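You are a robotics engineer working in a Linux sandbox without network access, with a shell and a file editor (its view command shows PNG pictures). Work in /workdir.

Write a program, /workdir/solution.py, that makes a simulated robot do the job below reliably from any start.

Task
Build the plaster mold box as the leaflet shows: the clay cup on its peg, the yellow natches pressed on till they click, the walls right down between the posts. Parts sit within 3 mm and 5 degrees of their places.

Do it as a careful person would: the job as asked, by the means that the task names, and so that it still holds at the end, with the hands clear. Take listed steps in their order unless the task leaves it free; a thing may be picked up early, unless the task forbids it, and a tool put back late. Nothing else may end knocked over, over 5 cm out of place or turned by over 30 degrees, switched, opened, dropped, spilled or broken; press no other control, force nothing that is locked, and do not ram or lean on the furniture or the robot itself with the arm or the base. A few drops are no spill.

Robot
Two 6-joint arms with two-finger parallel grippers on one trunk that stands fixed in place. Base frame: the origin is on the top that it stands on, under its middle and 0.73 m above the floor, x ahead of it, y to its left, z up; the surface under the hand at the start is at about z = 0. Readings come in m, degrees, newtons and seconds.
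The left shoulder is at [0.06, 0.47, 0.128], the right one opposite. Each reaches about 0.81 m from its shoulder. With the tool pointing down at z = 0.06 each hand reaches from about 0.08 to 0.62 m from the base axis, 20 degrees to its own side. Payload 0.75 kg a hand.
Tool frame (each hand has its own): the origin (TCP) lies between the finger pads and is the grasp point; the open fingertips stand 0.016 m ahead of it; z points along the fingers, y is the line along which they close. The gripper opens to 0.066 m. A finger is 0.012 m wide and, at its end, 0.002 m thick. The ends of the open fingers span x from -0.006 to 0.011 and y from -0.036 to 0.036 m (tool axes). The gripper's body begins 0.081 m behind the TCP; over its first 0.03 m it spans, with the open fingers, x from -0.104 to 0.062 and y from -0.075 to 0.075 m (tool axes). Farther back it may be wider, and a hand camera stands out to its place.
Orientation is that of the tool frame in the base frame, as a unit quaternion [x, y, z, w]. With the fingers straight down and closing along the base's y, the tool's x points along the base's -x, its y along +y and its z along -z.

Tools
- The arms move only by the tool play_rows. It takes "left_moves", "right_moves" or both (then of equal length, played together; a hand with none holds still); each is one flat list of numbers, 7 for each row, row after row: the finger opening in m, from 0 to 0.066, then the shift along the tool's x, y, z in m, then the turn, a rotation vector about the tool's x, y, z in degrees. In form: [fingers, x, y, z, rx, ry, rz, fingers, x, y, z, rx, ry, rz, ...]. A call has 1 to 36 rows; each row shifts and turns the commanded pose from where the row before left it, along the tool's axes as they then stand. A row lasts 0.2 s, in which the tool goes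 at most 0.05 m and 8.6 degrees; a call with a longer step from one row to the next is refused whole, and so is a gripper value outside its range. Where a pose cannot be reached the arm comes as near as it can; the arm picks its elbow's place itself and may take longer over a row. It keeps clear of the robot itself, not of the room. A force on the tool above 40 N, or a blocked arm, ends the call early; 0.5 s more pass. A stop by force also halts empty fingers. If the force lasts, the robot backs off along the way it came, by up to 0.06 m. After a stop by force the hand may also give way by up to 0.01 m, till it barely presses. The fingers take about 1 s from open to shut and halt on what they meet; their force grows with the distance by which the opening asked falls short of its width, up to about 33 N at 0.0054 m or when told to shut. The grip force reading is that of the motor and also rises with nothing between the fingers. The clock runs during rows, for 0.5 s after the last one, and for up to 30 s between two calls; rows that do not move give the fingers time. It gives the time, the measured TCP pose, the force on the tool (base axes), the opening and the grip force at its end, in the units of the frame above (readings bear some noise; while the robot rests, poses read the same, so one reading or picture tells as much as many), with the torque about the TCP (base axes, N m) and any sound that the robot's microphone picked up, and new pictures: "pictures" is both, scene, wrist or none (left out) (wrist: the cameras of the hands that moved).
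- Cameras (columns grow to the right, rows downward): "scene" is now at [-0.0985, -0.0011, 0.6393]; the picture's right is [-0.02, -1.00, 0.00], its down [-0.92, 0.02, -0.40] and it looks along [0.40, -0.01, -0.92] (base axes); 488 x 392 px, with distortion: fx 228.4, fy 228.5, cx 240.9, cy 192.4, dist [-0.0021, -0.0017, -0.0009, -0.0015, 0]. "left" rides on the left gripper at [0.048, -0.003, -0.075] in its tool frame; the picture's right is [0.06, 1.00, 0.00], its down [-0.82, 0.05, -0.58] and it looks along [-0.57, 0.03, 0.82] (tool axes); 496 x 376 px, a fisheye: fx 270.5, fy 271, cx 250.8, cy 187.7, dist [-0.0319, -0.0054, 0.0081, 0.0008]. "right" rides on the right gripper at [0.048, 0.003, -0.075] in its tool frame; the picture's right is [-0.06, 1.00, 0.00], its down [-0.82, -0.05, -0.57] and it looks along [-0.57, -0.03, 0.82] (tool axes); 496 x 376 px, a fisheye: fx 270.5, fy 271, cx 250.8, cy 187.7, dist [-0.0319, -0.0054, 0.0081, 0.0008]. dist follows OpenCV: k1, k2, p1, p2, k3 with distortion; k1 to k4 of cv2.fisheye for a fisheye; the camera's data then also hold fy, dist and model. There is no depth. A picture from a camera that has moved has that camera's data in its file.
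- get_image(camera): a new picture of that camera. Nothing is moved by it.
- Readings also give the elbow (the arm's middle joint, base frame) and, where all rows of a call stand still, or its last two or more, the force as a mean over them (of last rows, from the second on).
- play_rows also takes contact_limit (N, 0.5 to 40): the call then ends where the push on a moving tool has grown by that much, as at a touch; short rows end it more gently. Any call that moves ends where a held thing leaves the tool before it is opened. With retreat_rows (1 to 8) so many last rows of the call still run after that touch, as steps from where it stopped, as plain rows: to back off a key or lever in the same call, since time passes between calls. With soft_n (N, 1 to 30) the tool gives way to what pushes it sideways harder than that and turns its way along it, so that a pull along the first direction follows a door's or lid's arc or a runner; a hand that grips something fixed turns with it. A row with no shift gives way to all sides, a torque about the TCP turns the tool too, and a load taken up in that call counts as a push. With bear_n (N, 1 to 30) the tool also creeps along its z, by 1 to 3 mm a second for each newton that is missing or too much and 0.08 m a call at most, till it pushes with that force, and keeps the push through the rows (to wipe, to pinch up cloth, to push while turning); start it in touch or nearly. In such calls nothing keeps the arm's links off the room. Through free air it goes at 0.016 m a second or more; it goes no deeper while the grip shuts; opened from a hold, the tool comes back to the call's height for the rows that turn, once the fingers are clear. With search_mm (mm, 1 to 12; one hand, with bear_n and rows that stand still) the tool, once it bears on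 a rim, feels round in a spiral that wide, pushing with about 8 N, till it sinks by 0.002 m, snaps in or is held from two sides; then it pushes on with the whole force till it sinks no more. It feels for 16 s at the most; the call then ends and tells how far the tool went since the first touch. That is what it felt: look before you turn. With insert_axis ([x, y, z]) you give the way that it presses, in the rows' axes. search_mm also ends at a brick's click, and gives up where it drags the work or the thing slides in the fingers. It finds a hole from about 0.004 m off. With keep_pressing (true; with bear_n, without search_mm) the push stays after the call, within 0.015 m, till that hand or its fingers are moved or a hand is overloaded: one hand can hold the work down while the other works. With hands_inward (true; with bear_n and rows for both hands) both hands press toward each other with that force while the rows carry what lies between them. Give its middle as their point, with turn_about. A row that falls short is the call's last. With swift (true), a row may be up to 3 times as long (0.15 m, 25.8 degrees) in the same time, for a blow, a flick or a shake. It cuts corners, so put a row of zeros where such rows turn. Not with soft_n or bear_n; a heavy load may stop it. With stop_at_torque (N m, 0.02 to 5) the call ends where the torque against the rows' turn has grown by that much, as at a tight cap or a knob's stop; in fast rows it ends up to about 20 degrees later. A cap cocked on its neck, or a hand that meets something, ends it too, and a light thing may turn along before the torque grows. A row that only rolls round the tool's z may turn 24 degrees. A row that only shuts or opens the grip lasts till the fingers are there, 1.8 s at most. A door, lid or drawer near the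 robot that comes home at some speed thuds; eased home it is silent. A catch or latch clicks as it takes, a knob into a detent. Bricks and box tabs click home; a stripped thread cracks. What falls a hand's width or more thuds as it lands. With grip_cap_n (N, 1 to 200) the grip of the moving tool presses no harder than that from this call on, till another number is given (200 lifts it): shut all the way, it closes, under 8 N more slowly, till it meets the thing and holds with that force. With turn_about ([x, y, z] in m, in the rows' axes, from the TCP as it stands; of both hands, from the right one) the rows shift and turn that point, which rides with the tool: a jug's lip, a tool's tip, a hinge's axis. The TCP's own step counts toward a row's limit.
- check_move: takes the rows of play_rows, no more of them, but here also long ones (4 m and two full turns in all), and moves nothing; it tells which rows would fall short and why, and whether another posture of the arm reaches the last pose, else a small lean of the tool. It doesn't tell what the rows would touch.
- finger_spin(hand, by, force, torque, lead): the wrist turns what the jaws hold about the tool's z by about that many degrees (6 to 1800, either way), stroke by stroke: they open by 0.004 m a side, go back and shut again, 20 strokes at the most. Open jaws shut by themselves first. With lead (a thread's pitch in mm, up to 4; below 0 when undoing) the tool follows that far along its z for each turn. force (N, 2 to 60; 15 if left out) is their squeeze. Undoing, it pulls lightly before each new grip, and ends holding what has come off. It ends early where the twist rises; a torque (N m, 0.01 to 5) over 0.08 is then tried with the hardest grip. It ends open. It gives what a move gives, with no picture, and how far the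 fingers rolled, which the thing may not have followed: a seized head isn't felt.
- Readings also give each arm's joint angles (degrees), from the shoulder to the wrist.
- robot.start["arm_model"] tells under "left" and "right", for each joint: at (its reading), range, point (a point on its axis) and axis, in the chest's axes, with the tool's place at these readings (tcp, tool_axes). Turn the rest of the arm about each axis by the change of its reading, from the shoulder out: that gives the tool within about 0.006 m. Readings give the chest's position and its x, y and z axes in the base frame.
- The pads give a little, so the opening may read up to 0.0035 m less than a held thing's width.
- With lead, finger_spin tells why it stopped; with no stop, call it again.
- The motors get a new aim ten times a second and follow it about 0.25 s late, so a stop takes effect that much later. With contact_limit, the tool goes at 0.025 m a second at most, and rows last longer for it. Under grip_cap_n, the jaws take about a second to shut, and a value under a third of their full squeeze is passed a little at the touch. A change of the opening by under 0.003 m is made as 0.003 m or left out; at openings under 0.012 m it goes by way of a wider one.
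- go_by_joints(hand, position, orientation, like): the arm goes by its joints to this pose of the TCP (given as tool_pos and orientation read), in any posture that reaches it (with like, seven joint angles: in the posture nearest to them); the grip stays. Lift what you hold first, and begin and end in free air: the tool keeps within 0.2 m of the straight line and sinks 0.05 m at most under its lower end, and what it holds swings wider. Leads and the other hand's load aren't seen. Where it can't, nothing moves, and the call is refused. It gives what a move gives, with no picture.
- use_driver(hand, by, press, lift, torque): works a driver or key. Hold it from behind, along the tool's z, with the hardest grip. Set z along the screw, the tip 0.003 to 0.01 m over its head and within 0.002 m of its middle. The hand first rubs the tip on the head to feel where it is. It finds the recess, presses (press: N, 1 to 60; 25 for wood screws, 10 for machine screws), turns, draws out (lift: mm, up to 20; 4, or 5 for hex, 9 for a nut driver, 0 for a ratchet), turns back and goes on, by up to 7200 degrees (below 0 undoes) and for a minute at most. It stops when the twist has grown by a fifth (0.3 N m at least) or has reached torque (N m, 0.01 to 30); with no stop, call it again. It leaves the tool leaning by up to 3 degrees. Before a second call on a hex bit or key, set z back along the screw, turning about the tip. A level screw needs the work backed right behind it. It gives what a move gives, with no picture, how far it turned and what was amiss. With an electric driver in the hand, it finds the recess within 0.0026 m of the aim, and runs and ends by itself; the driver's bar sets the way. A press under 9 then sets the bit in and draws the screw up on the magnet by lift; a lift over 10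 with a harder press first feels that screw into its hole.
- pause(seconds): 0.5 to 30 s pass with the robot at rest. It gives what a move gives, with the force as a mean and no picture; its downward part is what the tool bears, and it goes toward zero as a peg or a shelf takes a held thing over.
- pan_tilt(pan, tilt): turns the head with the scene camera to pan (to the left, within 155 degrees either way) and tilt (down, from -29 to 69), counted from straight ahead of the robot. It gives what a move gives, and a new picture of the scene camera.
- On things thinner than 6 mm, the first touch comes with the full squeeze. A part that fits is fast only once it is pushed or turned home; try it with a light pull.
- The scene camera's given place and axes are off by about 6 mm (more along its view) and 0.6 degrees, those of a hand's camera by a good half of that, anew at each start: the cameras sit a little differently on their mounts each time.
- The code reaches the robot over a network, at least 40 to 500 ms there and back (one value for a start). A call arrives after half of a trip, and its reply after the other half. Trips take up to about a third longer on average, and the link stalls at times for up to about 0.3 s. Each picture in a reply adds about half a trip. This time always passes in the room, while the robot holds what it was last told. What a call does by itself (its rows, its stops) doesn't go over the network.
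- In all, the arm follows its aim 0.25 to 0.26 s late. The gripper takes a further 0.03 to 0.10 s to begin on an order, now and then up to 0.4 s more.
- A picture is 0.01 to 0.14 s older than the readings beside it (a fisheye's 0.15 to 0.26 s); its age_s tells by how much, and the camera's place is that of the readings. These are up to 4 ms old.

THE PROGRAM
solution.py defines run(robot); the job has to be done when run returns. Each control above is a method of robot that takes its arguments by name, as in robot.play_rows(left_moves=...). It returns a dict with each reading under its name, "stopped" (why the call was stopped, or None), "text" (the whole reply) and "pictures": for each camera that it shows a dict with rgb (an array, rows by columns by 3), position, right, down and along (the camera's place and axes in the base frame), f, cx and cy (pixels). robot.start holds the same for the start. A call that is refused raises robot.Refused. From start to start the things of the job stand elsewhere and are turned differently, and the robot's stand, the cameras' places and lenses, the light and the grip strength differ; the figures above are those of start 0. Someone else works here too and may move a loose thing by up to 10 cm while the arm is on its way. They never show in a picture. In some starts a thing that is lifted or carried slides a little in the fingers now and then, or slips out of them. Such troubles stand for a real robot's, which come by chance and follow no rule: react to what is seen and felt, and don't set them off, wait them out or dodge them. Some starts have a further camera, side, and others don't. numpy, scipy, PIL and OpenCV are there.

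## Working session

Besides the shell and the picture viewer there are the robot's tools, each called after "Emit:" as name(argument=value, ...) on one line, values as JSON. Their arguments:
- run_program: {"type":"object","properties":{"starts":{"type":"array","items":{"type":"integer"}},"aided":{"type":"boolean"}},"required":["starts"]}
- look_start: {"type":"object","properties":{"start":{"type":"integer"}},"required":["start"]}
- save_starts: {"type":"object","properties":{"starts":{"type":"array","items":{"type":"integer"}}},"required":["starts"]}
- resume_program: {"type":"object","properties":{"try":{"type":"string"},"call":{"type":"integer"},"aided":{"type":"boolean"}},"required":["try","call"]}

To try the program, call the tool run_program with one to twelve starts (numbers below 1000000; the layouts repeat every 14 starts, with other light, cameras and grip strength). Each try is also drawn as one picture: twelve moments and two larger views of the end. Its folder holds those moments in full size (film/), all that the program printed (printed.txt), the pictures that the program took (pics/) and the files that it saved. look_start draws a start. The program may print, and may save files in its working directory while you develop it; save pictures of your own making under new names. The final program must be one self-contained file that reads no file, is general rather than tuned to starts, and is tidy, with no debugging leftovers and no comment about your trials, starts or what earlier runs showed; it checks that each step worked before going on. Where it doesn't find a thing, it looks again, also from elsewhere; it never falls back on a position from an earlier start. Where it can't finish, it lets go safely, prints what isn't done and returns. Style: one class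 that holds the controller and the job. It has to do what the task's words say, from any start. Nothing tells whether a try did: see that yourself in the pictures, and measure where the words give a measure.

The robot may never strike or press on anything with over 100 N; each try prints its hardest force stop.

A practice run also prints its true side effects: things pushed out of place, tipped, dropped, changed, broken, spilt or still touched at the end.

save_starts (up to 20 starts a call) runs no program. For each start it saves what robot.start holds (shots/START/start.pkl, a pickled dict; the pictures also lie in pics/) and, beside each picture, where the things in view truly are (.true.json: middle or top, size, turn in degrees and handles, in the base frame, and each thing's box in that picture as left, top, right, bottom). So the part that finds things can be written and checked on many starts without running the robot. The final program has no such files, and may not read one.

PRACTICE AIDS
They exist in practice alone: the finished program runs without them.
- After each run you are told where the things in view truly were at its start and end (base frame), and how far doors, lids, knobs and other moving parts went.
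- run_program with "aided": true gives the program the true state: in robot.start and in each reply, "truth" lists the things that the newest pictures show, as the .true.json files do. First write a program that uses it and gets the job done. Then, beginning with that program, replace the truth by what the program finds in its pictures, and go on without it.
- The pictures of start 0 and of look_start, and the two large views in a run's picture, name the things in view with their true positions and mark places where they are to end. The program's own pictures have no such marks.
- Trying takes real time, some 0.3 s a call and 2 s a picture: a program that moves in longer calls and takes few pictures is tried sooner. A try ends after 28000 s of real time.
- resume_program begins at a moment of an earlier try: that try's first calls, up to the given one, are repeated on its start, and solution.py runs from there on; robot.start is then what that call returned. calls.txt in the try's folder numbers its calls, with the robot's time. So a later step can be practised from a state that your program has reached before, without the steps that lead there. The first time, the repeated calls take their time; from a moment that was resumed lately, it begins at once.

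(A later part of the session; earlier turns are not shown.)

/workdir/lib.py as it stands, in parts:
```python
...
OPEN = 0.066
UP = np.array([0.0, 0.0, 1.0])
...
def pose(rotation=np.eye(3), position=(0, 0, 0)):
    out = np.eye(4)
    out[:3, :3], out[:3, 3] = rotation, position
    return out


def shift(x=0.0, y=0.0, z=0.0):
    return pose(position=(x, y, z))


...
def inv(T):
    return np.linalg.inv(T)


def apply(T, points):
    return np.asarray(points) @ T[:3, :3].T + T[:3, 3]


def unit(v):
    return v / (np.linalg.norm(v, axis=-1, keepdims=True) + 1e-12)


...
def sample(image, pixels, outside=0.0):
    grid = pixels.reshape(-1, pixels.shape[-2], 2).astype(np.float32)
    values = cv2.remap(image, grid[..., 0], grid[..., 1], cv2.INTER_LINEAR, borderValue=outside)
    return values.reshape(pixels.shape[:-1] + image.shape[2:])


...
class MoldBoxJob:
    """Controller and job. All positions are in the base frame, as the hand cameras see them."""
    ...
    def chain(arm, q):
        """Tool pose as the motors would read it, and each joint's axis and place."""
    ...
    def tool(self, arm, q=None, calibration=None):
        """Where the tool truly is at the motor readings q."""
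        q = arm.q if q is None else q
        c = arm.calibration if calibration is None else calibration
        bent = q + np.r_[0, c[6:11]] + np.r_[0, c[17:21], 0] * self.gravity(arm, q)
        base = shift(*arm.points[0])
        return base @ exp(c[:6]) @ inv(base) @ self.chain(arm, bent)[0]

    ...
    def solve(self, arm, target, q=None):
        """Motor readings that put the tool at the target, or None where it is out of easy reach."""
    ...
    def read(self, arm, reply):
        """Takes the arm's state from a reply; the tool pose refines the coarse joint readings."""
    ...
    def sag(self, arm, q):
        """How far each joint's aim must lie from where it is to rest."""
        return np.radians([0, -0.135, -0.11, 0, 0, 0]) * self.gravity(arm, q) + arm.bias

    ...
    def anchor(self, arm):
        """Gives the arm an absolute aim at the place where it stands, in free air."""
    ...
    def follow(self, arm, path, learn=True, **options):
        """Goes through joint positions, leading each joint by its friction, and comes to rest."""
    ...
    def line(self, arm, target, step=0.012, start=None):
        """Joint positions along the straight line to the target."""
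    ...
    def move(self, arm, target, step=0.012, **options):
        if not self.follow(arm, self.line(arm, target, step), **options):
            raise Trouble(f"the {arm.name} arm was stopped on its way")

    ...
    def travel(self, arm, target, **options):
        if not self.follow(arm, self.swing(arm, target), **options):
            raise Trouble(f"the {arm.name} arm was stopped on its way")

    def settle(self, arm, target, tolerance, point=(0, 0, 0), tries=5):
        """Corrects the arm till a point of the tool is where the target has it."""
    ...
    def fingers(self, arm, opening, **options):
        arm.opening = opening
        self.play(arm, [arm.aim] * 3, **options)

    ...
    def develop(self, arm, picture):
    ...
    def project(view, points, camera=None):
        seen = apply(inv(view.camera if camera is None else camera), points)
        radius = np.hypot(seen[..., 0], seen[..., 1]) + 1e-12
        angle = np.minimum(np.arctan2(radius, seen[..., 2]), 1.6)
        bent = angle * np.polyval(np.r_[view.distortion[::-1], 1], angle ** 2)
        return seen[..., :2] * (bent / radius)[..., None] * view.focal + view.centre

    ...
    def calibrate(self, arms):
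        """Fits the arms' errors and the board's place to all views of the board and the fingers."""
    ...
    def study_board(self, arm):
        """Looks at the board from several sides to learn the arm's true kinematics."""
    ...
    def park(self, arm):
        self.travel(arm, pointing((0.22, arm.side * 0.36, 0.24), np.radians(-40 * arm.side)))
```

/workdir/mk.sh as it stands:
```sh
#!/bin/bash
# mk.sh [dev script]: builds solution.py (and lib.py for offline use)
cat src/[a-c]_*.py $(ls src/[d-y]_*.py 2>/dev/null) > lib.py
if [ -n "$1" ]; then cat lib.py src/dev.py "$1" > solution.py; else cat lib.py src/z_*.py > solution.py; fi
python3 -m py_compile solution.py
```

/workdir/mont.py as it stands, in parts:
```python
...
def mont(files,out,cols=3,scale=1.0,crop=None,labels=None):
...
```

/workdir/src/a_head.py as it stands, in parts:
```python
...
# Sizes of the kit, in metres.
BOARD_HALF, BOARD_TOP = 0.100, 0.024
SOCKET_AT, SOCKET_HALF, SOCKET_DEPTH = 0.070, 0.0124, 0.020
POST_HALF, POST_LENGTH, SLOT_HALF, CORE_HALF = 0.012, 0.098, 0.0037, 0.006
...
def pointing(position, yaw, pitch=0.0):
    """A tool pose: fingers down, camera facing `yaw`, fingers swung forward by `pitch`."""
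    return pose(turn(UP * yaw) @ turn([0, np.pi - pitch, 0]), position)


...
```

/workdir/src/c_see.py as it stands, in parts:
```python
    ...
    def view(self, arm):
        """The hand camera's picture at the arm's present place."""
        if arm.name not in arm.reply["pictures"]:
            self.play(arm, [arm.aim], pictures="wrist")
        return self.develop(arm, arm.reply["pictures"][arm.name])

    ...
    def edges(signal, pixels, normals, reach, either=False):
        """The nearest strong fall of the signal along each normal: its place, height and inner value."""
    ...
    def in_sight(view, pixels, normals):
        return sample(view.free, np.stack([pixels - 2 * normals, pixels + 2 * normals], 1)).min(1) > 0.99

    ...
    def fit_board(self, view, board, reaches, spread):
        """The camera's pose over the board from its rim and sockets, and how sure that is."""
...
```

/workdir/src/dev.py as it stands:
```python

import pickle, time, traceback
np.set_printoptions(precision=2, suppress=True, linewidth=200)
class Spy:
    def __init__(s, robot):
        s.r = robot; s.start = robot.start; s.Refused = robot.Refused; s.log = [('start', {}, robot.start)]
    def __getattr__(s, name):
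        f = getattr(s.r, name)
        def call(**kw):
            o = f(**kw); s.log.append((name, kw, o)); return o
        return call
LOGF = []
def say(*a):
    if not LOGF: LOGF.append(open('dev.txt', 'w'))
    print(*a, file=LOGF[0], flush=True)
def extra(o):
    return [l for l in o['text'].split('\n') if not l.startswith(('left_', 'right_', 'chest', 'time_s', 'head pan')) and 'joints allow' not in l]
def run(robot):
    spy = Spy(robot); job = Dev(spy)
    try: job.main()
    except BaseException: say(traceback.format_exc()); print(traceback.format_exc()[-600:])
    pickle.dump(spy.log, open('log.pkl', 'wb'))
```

View /workdir/runs/008_start0/film.png

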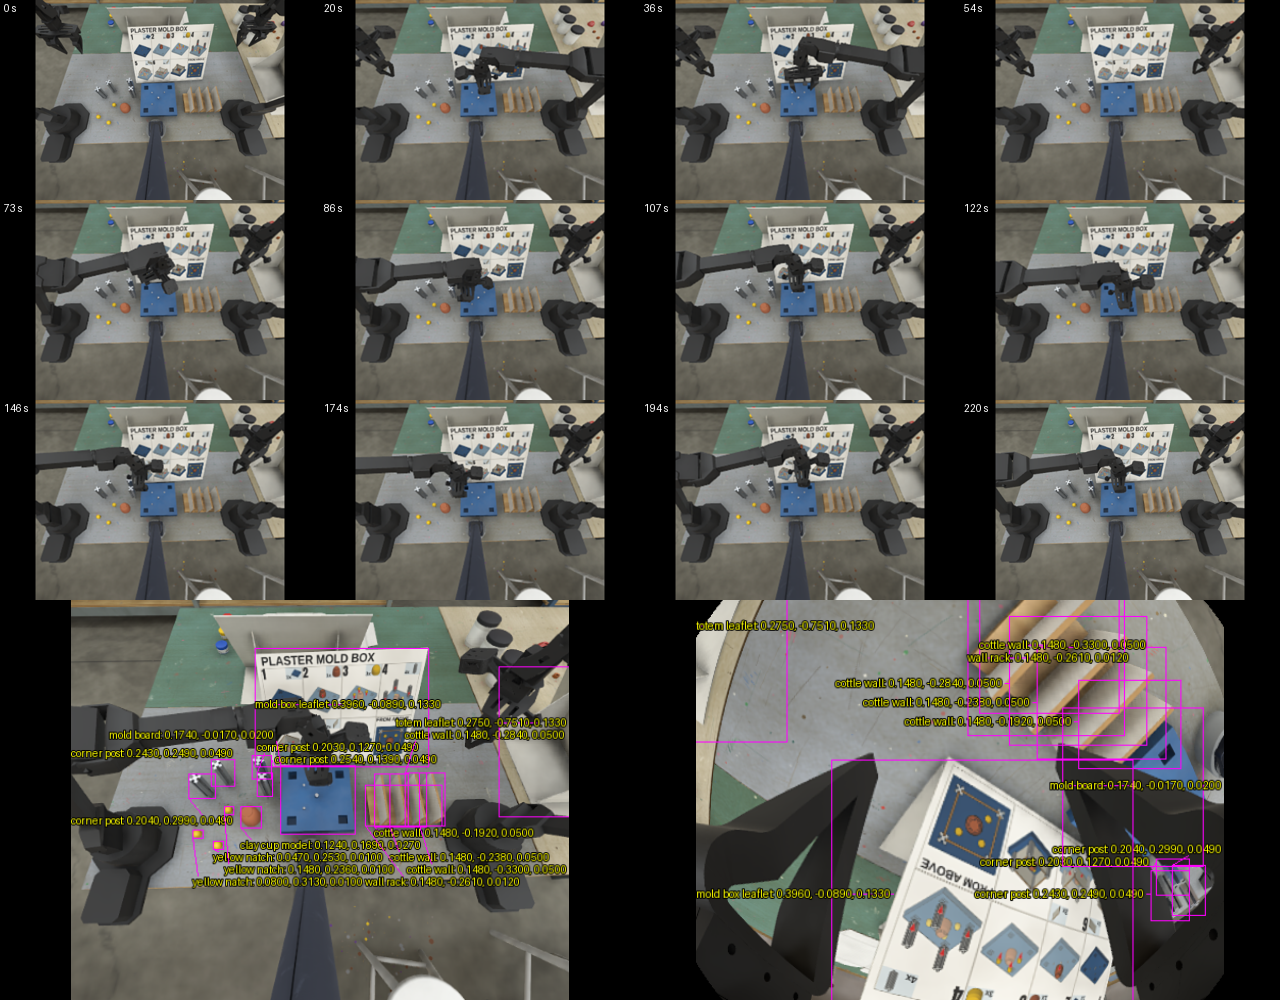

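```bash
cd /workdir && cat > off.py <<'E'
"""offline replay helper"""
import pickle, numpy as np, cv2, sys
from lib import *
np.set_printoptions(precision=2, suppress=True, linewidth=200)
class Fake:
    class Refused(Exception): pass
    def __init__(s, log): s.start=log[0][2]; s.log=log; s.k=0
    def __getattr__(s, name):
        def call(**kw):
            s.k+=1; n,k,o=s.log[s.k]
            assert n==name,(s.k,n,name)
            return o
        return call
def load(run):
    return pickle.load(open(f'runs/{run}/log.pkl','rb'))
def calibrated(run):
    log=load(run); job=MoldBoxJob(Fake(log))
    for arm in (job.right, job.left):
        job.anchor(arm); job.park(arm)
    for arm in (job.right, job.left):
        job.study_board(arm); job.park(arm)
    job.calibrate([job.right, job.left])
    return job, log
def views(job, log, hand=None):
    out=[]
    for i,(n,k,o) in enumerate(log):
        for arm in (job.left, job.right):
            if hand and arm.name!=hand: continue
            if arm.name in o.get('pictures',{}) and arm.name+'_tool_pos' in o:
                job.read(arm,o); v=job.develop(arm,o['pictures'][arm.name]); v.index=i; out.append(v)
    return out
def plan(job,v,frame,half,cell,z=0,hy=None):
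    hy=hy or half
    a=np.arange(half,-half-1e-9,-cell); b=np.arange(hy,-hy-1e-9,-cell)
    x,y=np.meshgrid(a,b,indexing='ij')
    return sample(v.image, job.project(v, apply(frame,np.stack([x,y,0*x+z],-1)))).clip(0,255).astype(np.uint8)
E
cat > t8.py <<'E'
from off import *
from mont import mont
job,log=calibrated('008_start0')
vs=views(job,log,'left')
ims=[plan(job,v,job.board,0.055,0.00025,0.0) for v in vs[1:]]
print(len(ims))
mont(ims[:8]+ims[9:13],'v/a.png',4,0.8)
E
cat mont.py; python3 t8.py
```

```text
import sys,glob,os
from PIL import Image,ImageDraw
def mont(files,out,cols=3,scale=1.0,crop=None,labels=None):
    ims=[Image.open(f).convert('RGB') if isinstance(f,str) else Image.fromarray(f) for f in files]
    if crop: ims=[i.crop(crop) for i in ims]
    if scale!=1: ims=[i.resize((int(i.width*scale),int(i.height*scale)),Image.LANCZOS) for i in ims]
    W=max(i.width for i in ims);H=max(i.height for i in ims)
    m=Image.new('RGB',(W*cols,H*((len(ims)+cols-1)//cols)))
    for j,im in enumerate(ims):
        lab=labels[j] if labels else (os.path.basename(files[j])[:-4] if isinstance(files[j],str) else str(j))
        ImageDraw.Draw(im).text((3,im.height-12),lab,fill=(255,255,0))
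        m.paste(im,((j%cols)*W,(j//cols)*H))
    m.save(out)
if __name__=='__main__':
    mont(sys.argv[3:],sys.argv[1],int(sys.argv[2]))
17
```

View /workdir/v/a.png

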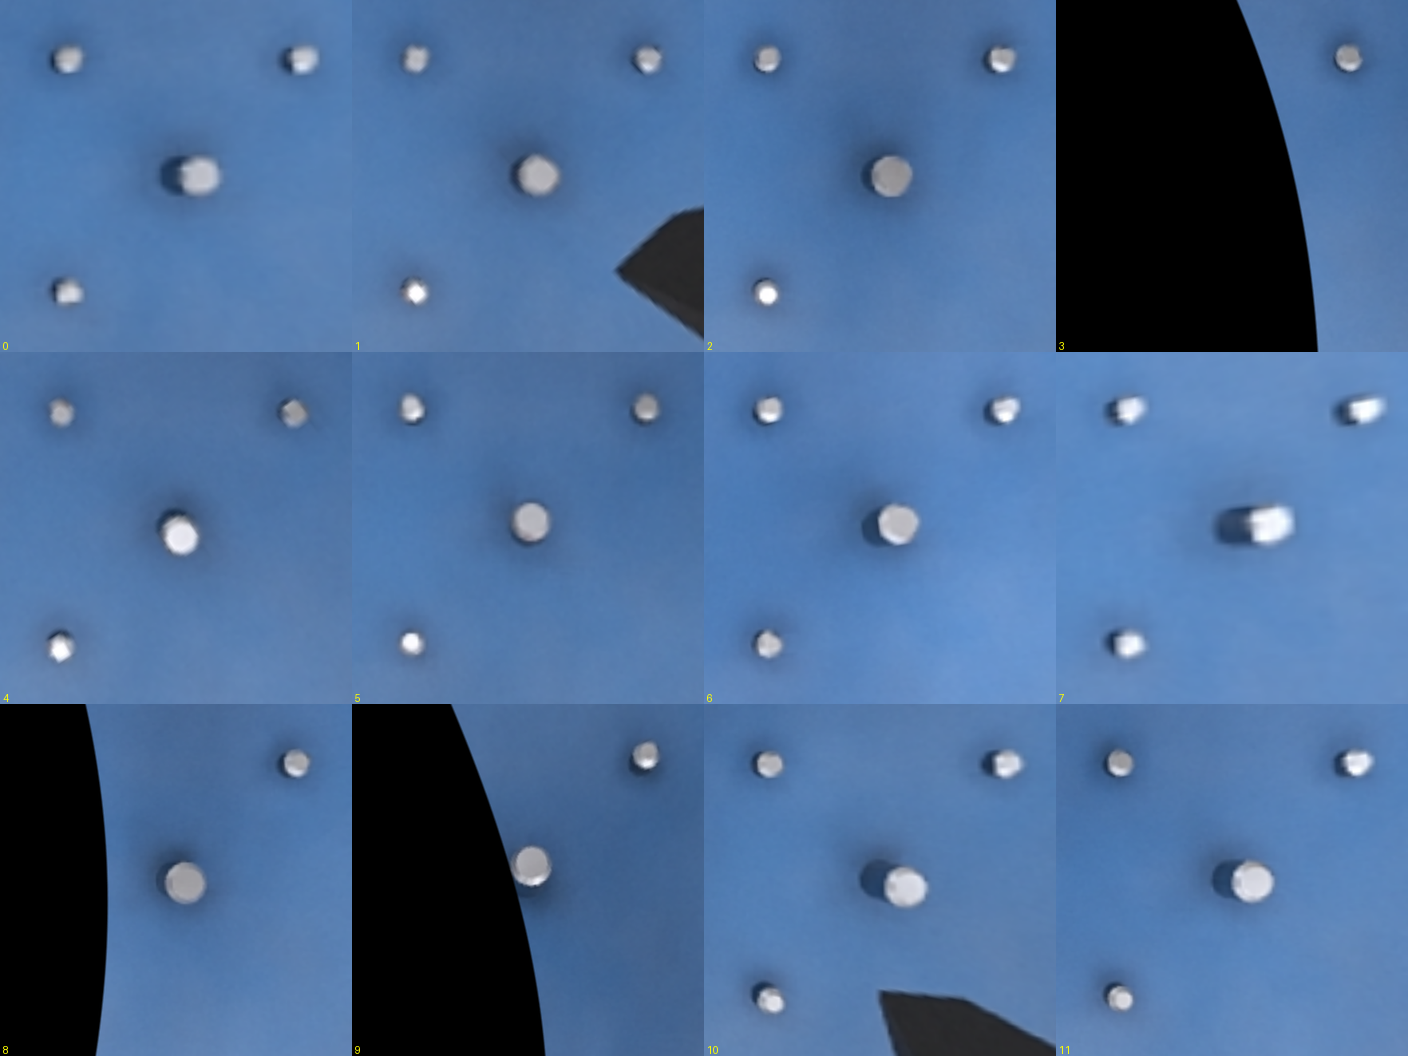

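```bash
cd /workdir && cat > t8.py <<'E'
from off import *
from mont import mont
job,log=calibrated('008_start0')
vs=views(job,log,'left')[1:]+views(job,log,'right')[1:]
for name,(x,y),z0,r0 in [('peg',(0,0),0.014,0.006),('fl',(.036,.036),.004,.0035),('fr',(.036,-.036),.004,.0035),('nl',(-.036,.036),.004,.0035)]:
    obs=[]
    for v in vs:
        cam,inf,n=job.fit_board(v,job.board,(4,2,2),np.repeat([0.001,0.003],3))
        if n<80: continue
        v.camera=job.board@cam
        a=np.arange(-0.012,0.01201,0.0002); X,Y=np.meshgrid(a,a,indexing='ij')
        px=job.project(v,apply(job.board,np.stack([X+x,Y+y,0*X+z0],-1)))
        im=sample(v.image,px)
        if (im.max(2)<60).mean()>0.02: continue
        m=(im[...,0]>125)&(im[...,2]-im[...,0]<40)
        if m.sum()<100: continue
        c=np.array([X[m].mean()+x,Y[m].mean()+y,z0]); o=apply(inv(job.board),v.camera[:3,3])
        obs.append((o,unit(c-o),np.sqrt(m.sum()*0.04/np.pi)))
    A=sum(np.eye(3)-np.outer(d,d) for o,d,r in obs); b=sum((np.eye(3)-np.outer(d,d))@o for o,d,r in obs)
    print(name,len(obs),np.linalg.solve(A,b)*1e3,np.median([r for o,d,r in obs]))
E
python3 t8.py; ls v; ls runs; ls runs/00*/ | head -50
```

```text
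peg 21 [-0.1  -0.05 10.18] 5.426788246258031
fl 19 [35.82 35.91  4.11] 3.5034310627222234
fr 24 [ 35.88 -36.13   4.02] 3.5224498887360345
nl 19 [-36.18  36.     4.24] 3.5682482323055424
a.png
s0.png
scenes0.png
scenes1.png
sides0.png
sides1.png
002_start0
003_start0
003_start6
003_start9
004_start0
005_start3
005_start9
006_start9
007_start0
007_start6
008_start0
runs/002_start0/:
calls.txt
film
film.png
log.pkl
pics
printed.txt
solution.py

runs/003_start0/:
calls.txt
film
film.png
log.pkl
pics
printed.txt
solution.py

runs/003_start6/:
calls.txt
film
film.png
log.pkl
pics
printed.txt
solution.py

runs/003_start9/:
calls.txt
film
film.png
log.pkl
pics
printed.txt
solution.py

runs/004_start0/:
calls.txt
film
film.png
log.pkl
pics
printed.txt
solution.py

runs/005_start3/:
calls.txt
film
film.png
log.pkl
```

```bash
cd /workdir && cat > t9.py <<'E'
from off import *
import lib, json
for run in ['008_start0','007_start6']:
  for top in (0.024,0.026,0.028,0.030,0.032):
    lib.BOARD_TOP=top
    log=load(run); job=MoldBoxJob(Fake(log))
    try:
        for arm in (job.right, job.left):
            job.anchor(arm); job.park(arm)
        for arm in (job.right, job.left):
            job.study_board(arm); job.park(arm)
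    except Exception as e: print(repr(e)); continue
    r=job.calibrate([job.right, job.left])
    print(run,top,round(r.cost,1),job.board[:2,3]*1e3,[ (a.calibration[:3]*1e3, np.degrees(a.calibration[3:6]), np.degrees(a.calibration[6:8])) for a in (job.right,job.left)])
print(json.load(open('shots/0/pics/000_scene.true.json')) if False else '')
E
python3 t9.py; ls shots/0 shots/0/pics; python3 -c "
import json,glob
for f in glob.glob('shots/0/**/*scene*.true.json',recursive=True):
    for t in json.load(open(f)) if isinstance(json.load(open(f)),list) else json.load(open(f)).values(): print(t)
" | cut -c1-300 | head -30
```

```text
008_start0 0.024 29.1 [173.02 -16.83] [(array([ 0.  , -0.48, -2.41]), array([ 0.1 ,  0.33, -0.32]), array([-0.  ,  0.12])), (array([-0.  ,  0.48, -1.5 ]), array([-0.  , -0.04,  0.22]), array([0.59, 0.38]))]
008_start0 0.026 23.1 [172.82 -16.75] [(array([ 0.  , -0.36, -1.59]), array([ 0.1 ,  0.32, -0.3 ]), array([-0.1 ,  0.06])), (array([-0.  ,  0.36, -0.67]), array([ 0.  , -0.06,  0.21]), array([0.45, 0.34]))]
008_start0 0.028 19.9 [172.59 -16.64] [(array([ 0.  , -0.24, -0.7 ]), array([ 0.1 ,  0.31, -0.29]), array([-0.19,  0.01])), (array([-0.  ,  0.24,  0.14]), array([ 0.  , -0.07,  0.21]), array([0.3 , 0.31]))]
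008_start0 0.03 20.8 [172.38 -16.63] [(array([ 0.  , -0.14,  0.18]), array([ 0.1 ,  0.29, -0.28]), array([-0.3 , -0.04])), (array([-0.  ,  0.14,  0.96]), array([ 0.01, -0.09,  0.2 ]), array([0.17, 0.27]))]
008_start0 0.032 25.2 [172.11 -16.58] [(array([ 0.  , -0.01,  1.08]), array([ 0.09,  0.27, -0.27]), array([-0.4 , -0.09])), (array([-0.  ,  0.01,  1.8 ]), array([ 0.01, -0.1 ,  0.18]), array([0.04, 0.21]))]
007_start6 0.024 48.0 [173.89  33.23] [(array([-0.03,  0.67, -2.24]), array([-0.03,  0.29,  1.1 ]), array([ 0.42, -0.33])), (array([ 0.03, -0.67, -1.3 ]), array([ 0.21, -0.29, -0.52]), array([0.71, 0.46]))]
007_start6 0.026 43.5 [173.68  33.19] [(array([-0.03,  0.79, -1.62]), array([-0.03,  0.27,  1.12]), array([ 0.27, -0.39])), (array([ 0.03, -0.79, -0.43]), array([ 0.22, -0.3 , -0.53]), array([0.59, 0.43]))]
007_start6 0.028 41.0 [173.57  32.99] [(array([-0.03,  0.94, -0.9 ]), array([-0.02,  0.26,  1.11]), array([ 0.08, -0.39])), (array([ 0.03, -0.94,  0.53]), array([ 0.22, -0.36, -0.51]), array([0.53, 0.4 ]))]
007_start6 0.03 36.1 [173.4   33.29] [(array([-0.03,  0.88, -0.31]), array([-0.  ,  0.26,  1.16]), array([ 0.1 , -0.14])), (array([ 0.03, -0.88,  1.41]), array([ 0.22, -0.37, -0.51]), array([0.38, 0.4 ]))]
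007_start6 0.032 39.7 [173.1   33.14] [(array([-0.03,  0.99,  0.43]), array([0.  , 0.26, 1.18]), array([-0.08, -0.16])), (array([ 0.03, -0.99,  2.32]), array([ 0.23, -0.39, -0.53]), array([0.3 , 0.33]))]

shots/0:
pics
start.pkl

shots/0/pics:
000_left.json
000_left.png
000_left.true.json
000_right.json
000_right.png
000_right.true.json
000_scene.json
000_scene.png
000_scene.true.json
0.0
[{'name': 'clay cup model', 'centre': [0.124, 0.169, 0.027], 'size': [0.054, 0.054, 0.053], 'yaw': -74.0, 'tilt': 0, 'foot_top_z': [0.0, 0.053], 'box': [166, 202, 186, 223]}, {'name': 'corner post', 'centre': [0.254, 0.139, 0.049], 'size': [0.024, 0.024, 0.098], 'yaw': -51.0, 'tilt': 0, 'foot_top_z'
```

```bash
cd /workdir && sed -i 's/BOARD_HALF, BOARD_TOP = 0.100, 0.024/BOARD_HALF, BOARD_TOP = 0.100, 0.030/; s/SOCKET_AT, SOCKET_HALF, SOCKET_DEPTH = 0.070, 0.0124, 0.020/SOCKET_AT, SOCKET_HALF, SOCKET_DEPTH = 0.070, 0.0124, 0.022/' src/a_head.py && cat > e2.py <<'E'
D=np.radians
class Dev(MoldBoxJob):
    def tr(s,name):
        return [ (np.array(t['centre'])*1e3).tolist()+[t['yaw'],t['tilt']] for t in s.left.reply.get('truth',[]) if t['name']==name]
    def main(s):
        for arm in (s.right, s.left):
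            s.anchor(arm); s.park(arm)
        for arm in (s.right, s.left):
            s.study_board(arm); s.park(arm)
        s.calibrate([s.right, s.left])
        arm=s.left
        # looks at parts
        for T in [pointing((0.16,0.28,0.2),D(-90),D(-25)), pointing((0.12,0.25,0.16),D(-90),D(-10)), pointing((0.124,0.2,0.13),D(-90),D(0)),pointing((0.124,0.3,0.13),D(-90),D(30)),
                  pointing((0.22,0.2,0.18),D(-90),D(-20)),pointing((0.23,0.27,0.16),D(-60),D(-10)),pointing((0.23,0.13,0.15),D(-90),D(0)),pointing((0.2,0.2,0.15),D(-30),D(0)),pointing((0.2,0.3,0.2),D(-90),D(0))]:
            if s.solve(arm,T) is None: say('unreach'); continue
            s.travel(arm,T,pictures='wrist')
        s.park(arm)
        arm=s.right
        for T in [pointing((0.15,-0.28,0.2),D(90),D(-25)), pointing((0.15,-0.33,0.18),D(90),D(0)), pointing((0.15,-0.238,0.18),D(0),D(-20)),pointing((0.15,-0.238,0.15),D(0),D(0)),pointing((0.15,-0.238,0.15),D(175),D(0)),pointing((0.15,-0.2,0.16),D(45),D(-15))]:
            if s.solve(arm,T) is None: say('unreach'); continue
            s.travel(arm,T,pictures='wrist')
        s.park(arm)
E
./mk.sh e2.py
```

```text
(no output)
```

Emit:
run_program(starts=[0], aided=true)

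```text
start 0: the program ran to its end; ended at 170 s after 44 calls; force stops 0; side effects: none; picture: runs/009_start0/film.png
truly, at the start (base frame, m): clay cup model middle [0.124, 0.169, 0.027], turned -74.0 degrees; corner post middle [0.254, 0.139, 0.049], turned -51.0 degrees; corner post middle [0.203, 0.127, 0.049], turned -87.0 degrees; corner post middle [0.243, 0.249, 0.049], turned -60.0 degrees; corner post middle [0.204, 0.299, 0.049], turned -111.0 degrees; cottle wall middle [0.148, -0.192, 0.05], turned 0.0 degrees; cottle wall middle [0.148, -0.238, 0.05], turned 0.0 degrees; cottle wall middle [0.148, -0.284, 0.05], turned 0.0 degrees; cottle wall middle [0.148, -0.33, 0.05], turned 0.0 degrees; yellow natch middle [0.047, 0.253, 0.01], turned 85.0 degrees; yellow natch middle [0.148, 0.236, 0.01], turned 90.0 degrees; yellow natch middle [0.08, 0.313, 0.01], turned 88.0 degrees; totem leaflet middle [0.275, -0.751, 0.133], turned 0.0 degrees; wall rack middle [0.148, -0.261, 0.012], turned -90.0 degrees; glaze jar middle [0.645, -0.72, 0.053], turned 14.0 degrees; mold box leaflet middle [0.396, -0.089, 0.133], turned -88.0 degrees
truly, at the end (base frame, m): clay cup model middle [0.124, 0.169, 0.027], turned -74.0 degrees; corner post middle [0.254, 0.139, 0.049], turned -51.0 degrees; corner post middle [0.203, 0.127, 0.049], turned -87.0 degrees; corner post middle [0.243, 0.249, 0.049], turned -60.0 degrees; corner post middle [0.204, 0.299, 0.049], turned -111.0 degrees; cottle wall middle [0.148, -0.192, 0.05], turned 0.0 degrees; cottle wall middle [0.148, -0.238, 0.05], turned 0.0 degrees; cottle wall middle [0.148, -0.284, 0.05], turned 0.0 degrees; cottle wall middle [0.148, -0.33, 0.05], turned 0.0 degrees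; yellow natch middle [0.047, 0.253, 0.01], turned 85.0 degrees; yellow natch middle [0.148, 0.236, 0.01], turned 90.0 degrees; yellow natch middle [0.08, 0.313, 0.01], turned 88.0 degrees; wall rack middle [0.148, -0.261, 0.012], turned -90.0 degrees; mold box leaflet middle [0.396, -0.089, 0.133], turned -88.0 degrees; mold board middle [0.174, -0.017, 0.02], turned -90.0 degrees; totem leaflet middle [0.275, -0.751, 0.133], turned 0.0 degrees
```

```bash
cd /workdir && cat runs/009_start0/dev.txt; ./mk.sh e2.py; cat > t10.py <<'E'
from off import *
from mont import mont
job,log=calibrated('009_start0')
vs=[v for v in views(job,log) if v.index>27]
print([v.index for v in vs])
mont([v.image.astype(np.uint8) for v in vs[:9]],'v/a.png',3,1,labels=[str(v.index) for v in vs])
mont([v.image.astype(np.uint8) for v in vs[9:]],'v/b.png',3,1,labels=[str(v.index) for v in vs[9:]])
E
python3 t10.py
```

```text
[28, 29, 30, 31, 32, 33, 34, 35, 37, 38, 39, 40, 42, 43]cat: runs/009_start0/dev.txt: No such file or directory
```

View /workdir/v/a.png

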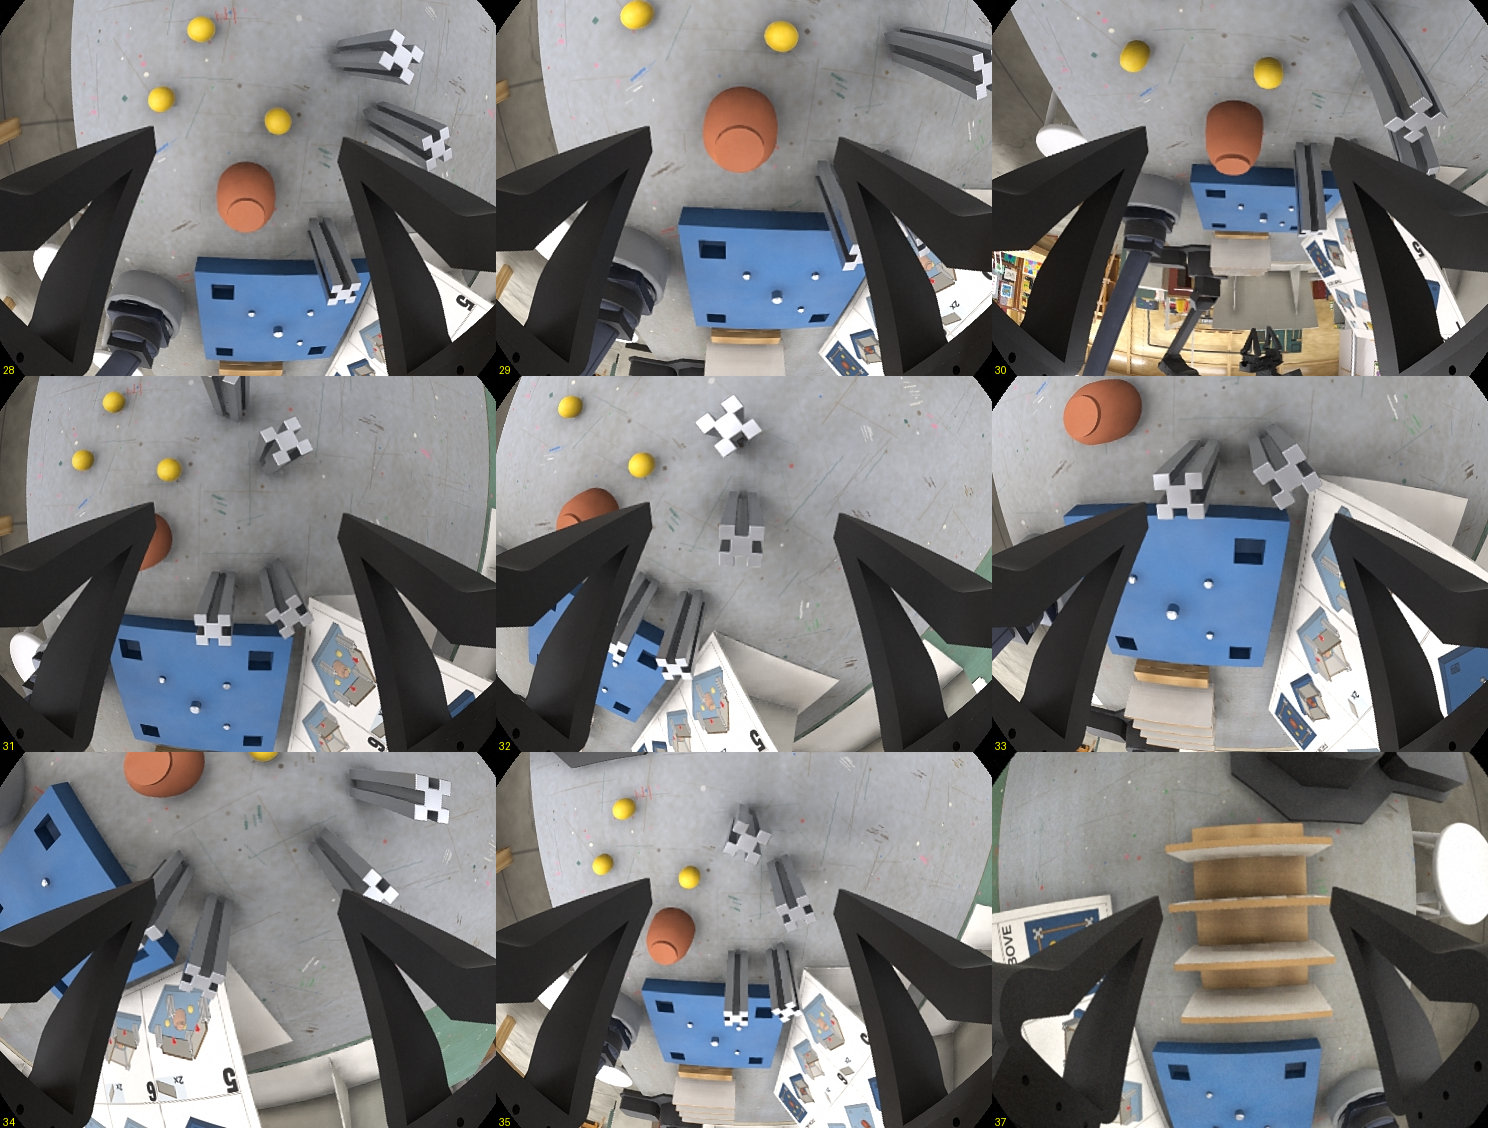

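View /workdir/v/b.png

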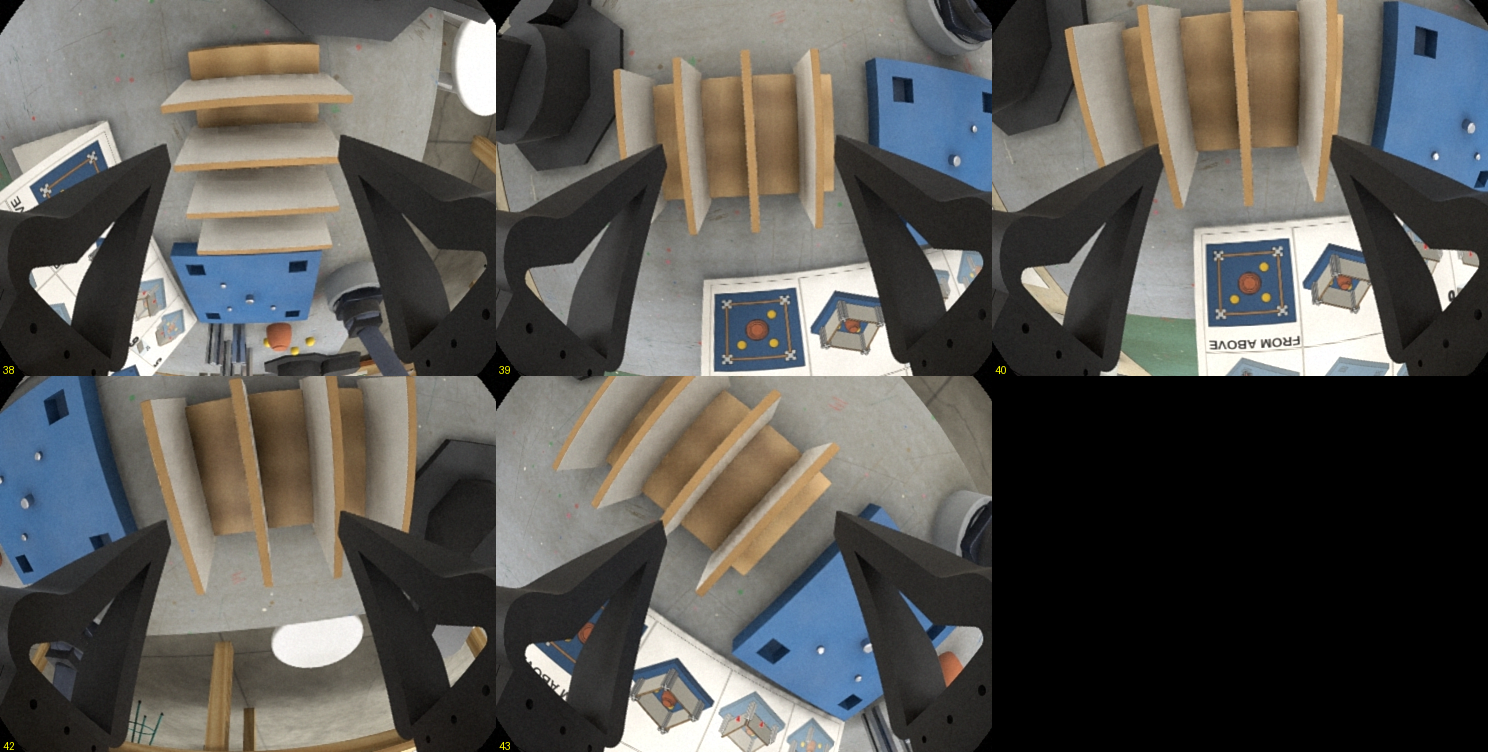

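```bash
cd /workdir && cat > t11.py <<'E'
from off import *
from mont import mont
job,log=calibrated('009_start0')
vs=[v for v in views(job,log,'left') if v.index>27]
def lathe(prof,n=48):
    a=np.arange(n)*2*np.pi/n
    return np.concatenate([np.c_[r*np.cos(a),r*np.sin(a),np.full(n,z)] for r,z in prof])
dirs=np.c_[np.cos(np.arange(60)*np.pi/30),np.sin(np.arange(60)*np.pi/30)]
def fit(sig,centres,zs,r0,thr):
    x=np.r_[np.ravel(centres),r0]; m=len(centres)
    def sup(v,x,k):
        p=job.project(v,lathe(zip(x[2*m:],zs))+[x[2*k],x[2*k+1],0]); i=(p@dirs.T).argmax(0); return p[i]
    for reach in (8,5,3,2,2):
        obs=[]
        for v in vs:
            for k in range(m):
                px=sup(v,x,k); f,h,inner=job.edges(sig(v.image),px,dirs,reach)
                g=(h>thr)&job.in_sight(v,f,dirs)
                if g.sum()>20: obs.append((v,k,g,f))
        def res(x): return np.concatenate([((sup(v,x,k)-f)*dirs).sum(1)[g] for v,k,g,f in obs]+[(x[2*m:]-r0)*100])
        r=least_squares(res,x,loss='cauchy',f_scale=0.5,x_scale=0.001,diff_step=None); x=r.x
    print(x[:2*m]*1e3, np.c_[zs,x[2*m:]].T*1e3, np.median(abs(r.fun)), len(obs))
    return x,sup
xc,supc=fit(lambda i:i[...,0]-i[...,1],[(0.123,0.169)],np.array([0,.01,.02,.028,.035,.04,.045,.049,.053]),np.array([.027,.027,.026,.0255,.024,.022,.019,.016,.015]),15)
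xn,supn=fit(lambda i:(i[...,0]+i[...,1])/2-i[...,2],[(0.046,0.253),(0.147,0.236),(0.079,0.313)],np.array([0,.005,.009,.012,.015,.0175,.019,.02]),np.array([.011,.011,.011,.0105,.009,.007,.0045,.001]),25)
ims=[]
for v in vs[:3]:
    for x,sup,k,h in((xc,supc,0,55),(xn,supn,1,28)):
        p=sup(v,x,k); c=p.mean(0).round().astype(int); S=int(220/h)
        im=cv2.resize(cv2.getRectSubPix(v.image.astype(np.uint8),(2*h+1,2*h+1),(float(c[0]),float(c[1]))),None,fx=S,fy=S,interpolation=cv2.INTER_CUBIC)
        for q in p: cv2.circle(im,tuple((((q-c+h)+.5)*S).astype(int)),1,(0,255,0),-1)
        ims.append(im)
mont(ims[::2]+ims[1::2],'v/a.png',3)
E
python3 t11.py
```

```text
[122.15 169.39] [[ 0.   10.   20.   28.   35.   40.   45.   49.   53.  ]
 [25.75 26.97 26.   25.4  24.36 23.05 19.   16.   16.12]] 0.2678811918433431 8
[ 45.05 253.05 145.74 236.86  77.77 313.16] [[ 0.    5.    9.   12.   15.   17.5  19.   20.  ]
 [ 8.51 10.62 10.7  10.69 10.28  7.    4.5   1.  ]] 0.2155810464366972 15
```

View /workdir/v/a.png

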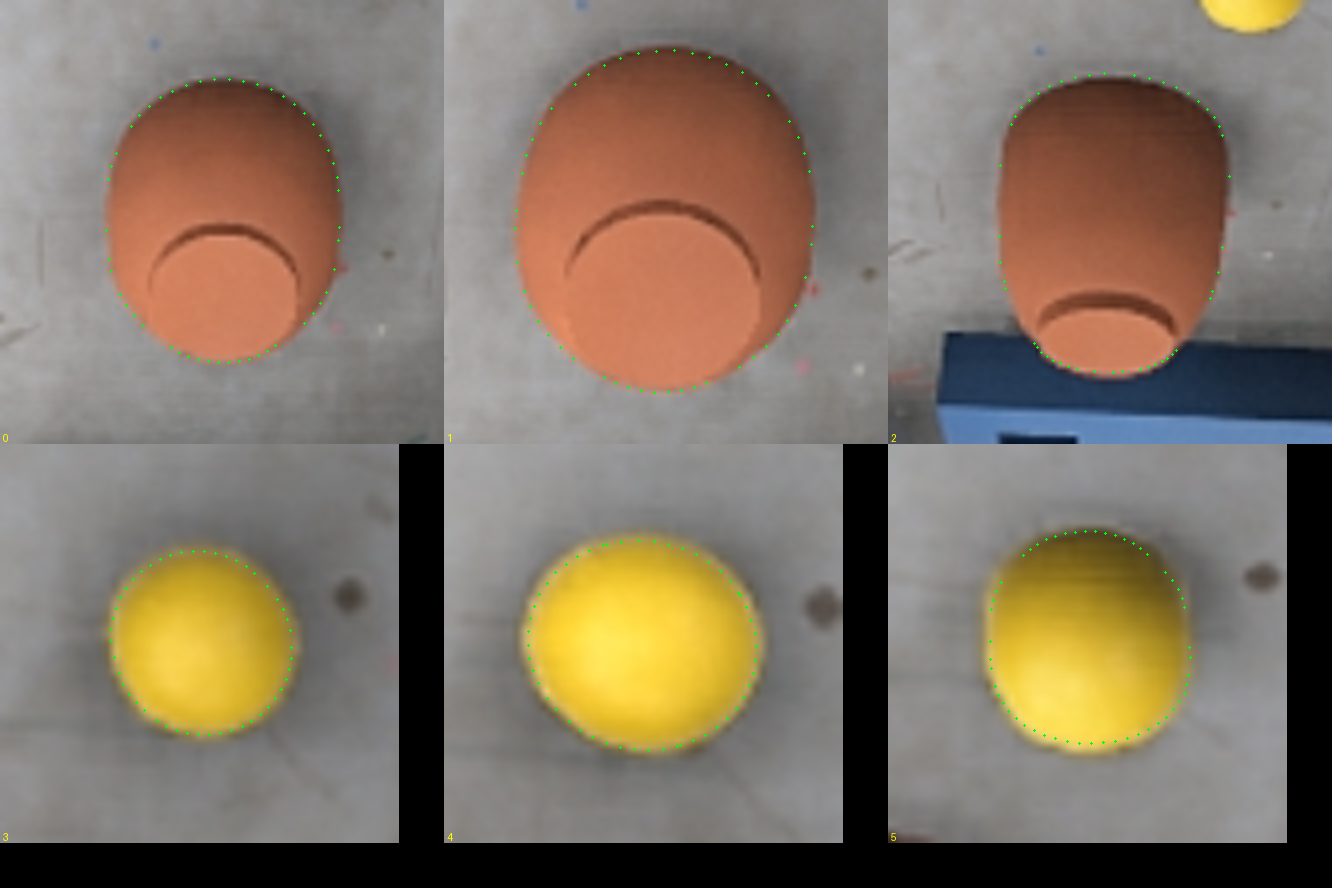

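```bash
cd /workdir && cat > e3.py <<'E'
D=np.radians
class Dev(MoldBoxJob):
    def tr(s,arm,name):
        return [ (np.array(t['centre'])*1e3).tolist()+[t['yaw'],t['tilt']] for t in arm.reply.get('truth',[]) if t['name']==name]
    def st(s,arm,tag,T=None):
        o=arm.reply
        say(len(s.robot.log)-1,tag,'t',o['time_s'],'tool',s.tool(arm)[:3,3]*1e3, 'off',None if T is None else log(inv(T)@s.tool(arm))*np.repeat([1e3,57.3],3),'w',arm.width,o[arm.name+'_gripper_force'],'F',o[arm.name+'_contact_force'],o['stopped'],extra(o))
    def carry(s,arm,name,G,P,opening,high,hover,bear,search):
        s.fingers(arm,opening)
        s.travel(arm,pose(G[:3,:3],(G[0,3],G[1,3],high)))
        s.move(arm,shift(z=0.05)@G,pictures='wrist')
        s.move(arm,shift(z=0.01)@G); s.move(arm,G); s.settle(arm,G,0.001); s.st(arm,'at grasp',G)
        s.fingers(arm,0.0,pictures='wrist'); s.st(arm,'shut',G); say(s.tr(arm,name))
        s.move(arm,pose(G[:3,:3],(G[0,3],G[1,3],high)),pictures='wrist'); s.st(arm,'lifted')
        s.travel(arm,pose(P[:3,:3],(P[0,3],P[1,3],high)),pictures='wrist')
        H=shift(z=hover)@P
        s.move(arm,shift(z=0.01)@H); s.move(arm,H); s.settle(arm,H,0.0008,tries=4); s.view(arm); s.st(arm,'hover',P); say(s.tr(arm,name))
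        axis=(inv(s.chain(arm,arm.q)[0])@inv(s.tool(arm)@inv(s.chain(arm,arm.q)[0])))[:3,:3]@-UP
        o=s.robot.play_rows(left_moves=[0.0]*7*3,bear_n=bear,search_mm=search,insert_axis=axis.tolist(),pictures='wrist'); s.read(arm,o); s.st(arm,'pressed',P); say(s.tr(arm,name))
        arm.aim=arm.q+s.sag(arm,arm.q)
        s.read(arm,s.robot.pause(seconds=1)); s.st(arm,'pause',P)
        s.fingers(arm,opening,pictures='wrist'); s.st(arm,'open',P)
        U=shift(z=0.08)@s.tool(arm)
        s.follow(arm,s.line(arm,U),learn=False,pictures='wrist'); s.st(arm,'up',U); say(s.tr(arm,name))
        s.anchor(arm); s.move(arm,pose(P[:3,:3],(P[0,3],P[1,3],high)))
    def main(s):
        for arm in (s.right, s.left):
            s.anchor(arm); s.park(arm)
        for arm in (s.right, s.left):
            s.study_board(arm); s.park(arm)
        s.calibrate([s.right, s.left])
        arm=s.left; bx,by=s.board[:2,3]; say(s.board[:3,3])
        s.carry(arm,'clay cup model',pointing((.1222,.1694,.036),D(-135)),pointing((bx,by,.036+.03),D(-90)),OPEN,0.18,0.014,10,5)
        for (x,y,yaw),(u,v,yaw2) in zip([(.045,.253,-90),(.1457,.2369,0),(.0778,.3132,-90)],[(.036,-.036,-45),(.036,.036,-135),(-.036,.036,-45)]):
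            s.carry(arm,'yellow natch',pointing((x,y,.022),D(yaw)),pointing((bx+u,by+v,.022+.03),D(yaw2)),0.036,0.16,0.008,20,4)
        for (x,y,yaw,p),(u,v,yaw2) in zip([(.241,.249,-60,20),(.202,.299,-21,0),(.201,.127,-87-90,0),(.252,.139,-51,0)],[(.07,-.07,-90),(-.07,-.07,-90),(.07,.07,-90),(-.07,.07,-90)]):
            s.carry(arm,'corner post',pointing((x,y,.075),D(yaw),D(p)),pointing((bx+u,by+v,.075+.008),D(yaw2),D(p)),0.038,0.2,0.027,10,4)
        s.park(arm)
E
./mk.sh e3.py
```

```text
(no output)
```

Emit:
run_program(starts=[0], aided=true)

```text
start 0: the program ran to its end; ended at 409 s after 128 calls; force stops 0; side effects: mold post3 is still touched; picture: runs/010_start0/film.png
truly, at the start (base frame, m): clay cup model middle [0.124, 0.169, 0.027], turned -74.0 degrees; corner post middle [0.254, 0.139, 0.049], turned -51.0 degrees; corner post middle [0.203, 0.127, 0.049], turned -87.0 degrees; corner post middle [0.243, 0.249, 0.049], turned -60.0 degrees; corner post middle [0.204, 0.299, 0.049], turned -111.0 degrees; cottle wall middle [0.148, -0.192, 0.05], turned 0.0 degrees; cottle wall middle [0.148, -0.238, 0.05], turned 0.0 degrees; cottle wall middle [0.148, -0.284, 0.05], turned 0.0 degrees; cottle wall middle [0.148, -0.33, 0.05], turned 0.0 degrees; yellow natch middle [0.047, 0.253, 0.01], turned 85.0 degrees; yellow natch middle [0.148, 0.236, 0.01], turned 90.0 degrees; yellow natch middle [0.08, 0.313, 0.01], turned 88.0 degrees; totem leaflet middle [0.275, -0.751, 0.133], turned 0.0 degrees; wall rack middle [0.148, -0.261, 0.012], turned -90.0 degrees; glaze jar middle [0.645, -0.72, 0.053], turned 14.0 degrees; mold box leaflet middle [0.396, -0.089, 0.133], turned -88.0 degrees
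truly, at the end (base frame, m): clay cup model middle [0.174, -0.018, 0.055], turned -29.0 degrees; corner post middle [0.254, 0.139, 0.049], turned -51.0 degrees; corner post middle [0.203, 0.127, 0.049], turned -87.0 degrees; corner post middle [0.245, -0.05, 0.04], turned -42.0 degrees; corner post middle [0.202, 0.3, 0.175], turned -111.0 degrees; cottle wall middle [0.148, -0.192, 0.05], turned 0.0 degrees; cottle wall middle [0.148, -0.238, 0.05], turned 0.0 degrees; cottle wall middle [0.148, -0.284, 0.05], turned 0.0 degrees; cottle wall middle [0.148, -0.33, 0.05], turned 0.0 degrees; yellow natch middle [0.21, -0.053, 0.038], turned 121.0 degrees; yellow natch middle [0.21, 0.019, 0.038], turned -45.0 degrees; yellow natch middle [0.138, 0.019, 0.038], turned 128.0 degrees; wall rack middle [0.148, -0.261, 0.012], turned -90.0 degrees; mold box leaflet middle [0.396, -0.089, 0.133], turned -88.0 degrees; mold board middle [0.174, -0.017, 0.02], turned -90.0 degrees; totem leaflet middle [0.275, -0.751, 0.133], turned 0.0 degrees
^^^^^^^^^^^^^^^^^^^^^^^^^^^^^^^^^^^^^^^^^^^^^^^^^^^^^^^^^^^^^^^^^^^^^^^^^^^^^^^^^^^^^^^^^^^^^^^^^^
  File "solution.py", line 558, in carry
    s.travel(arm,pose(P[:3,:3],(P[0,3],P[1,3],high)),pictures='wrist')
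    ~~~~~~~~^^^^^^^^^^^^^^^^^^^^^^^^^^^^^^^^^^^^^^^^^^^^^^^^^^^^^^^^^^
  File "solution.py", line 305, in travel
    if not self.follow(arm, self.swing(arm, target), **options):
                            ~~~~~~~~~~^^^^^^^^^^^^^
  File "solution.py", line 292, in swing
    raise Trouble(f"the {arm.name} arm cannot reach its goal")
<run_path>.Trouble: the left arm cannot reach its goal
```

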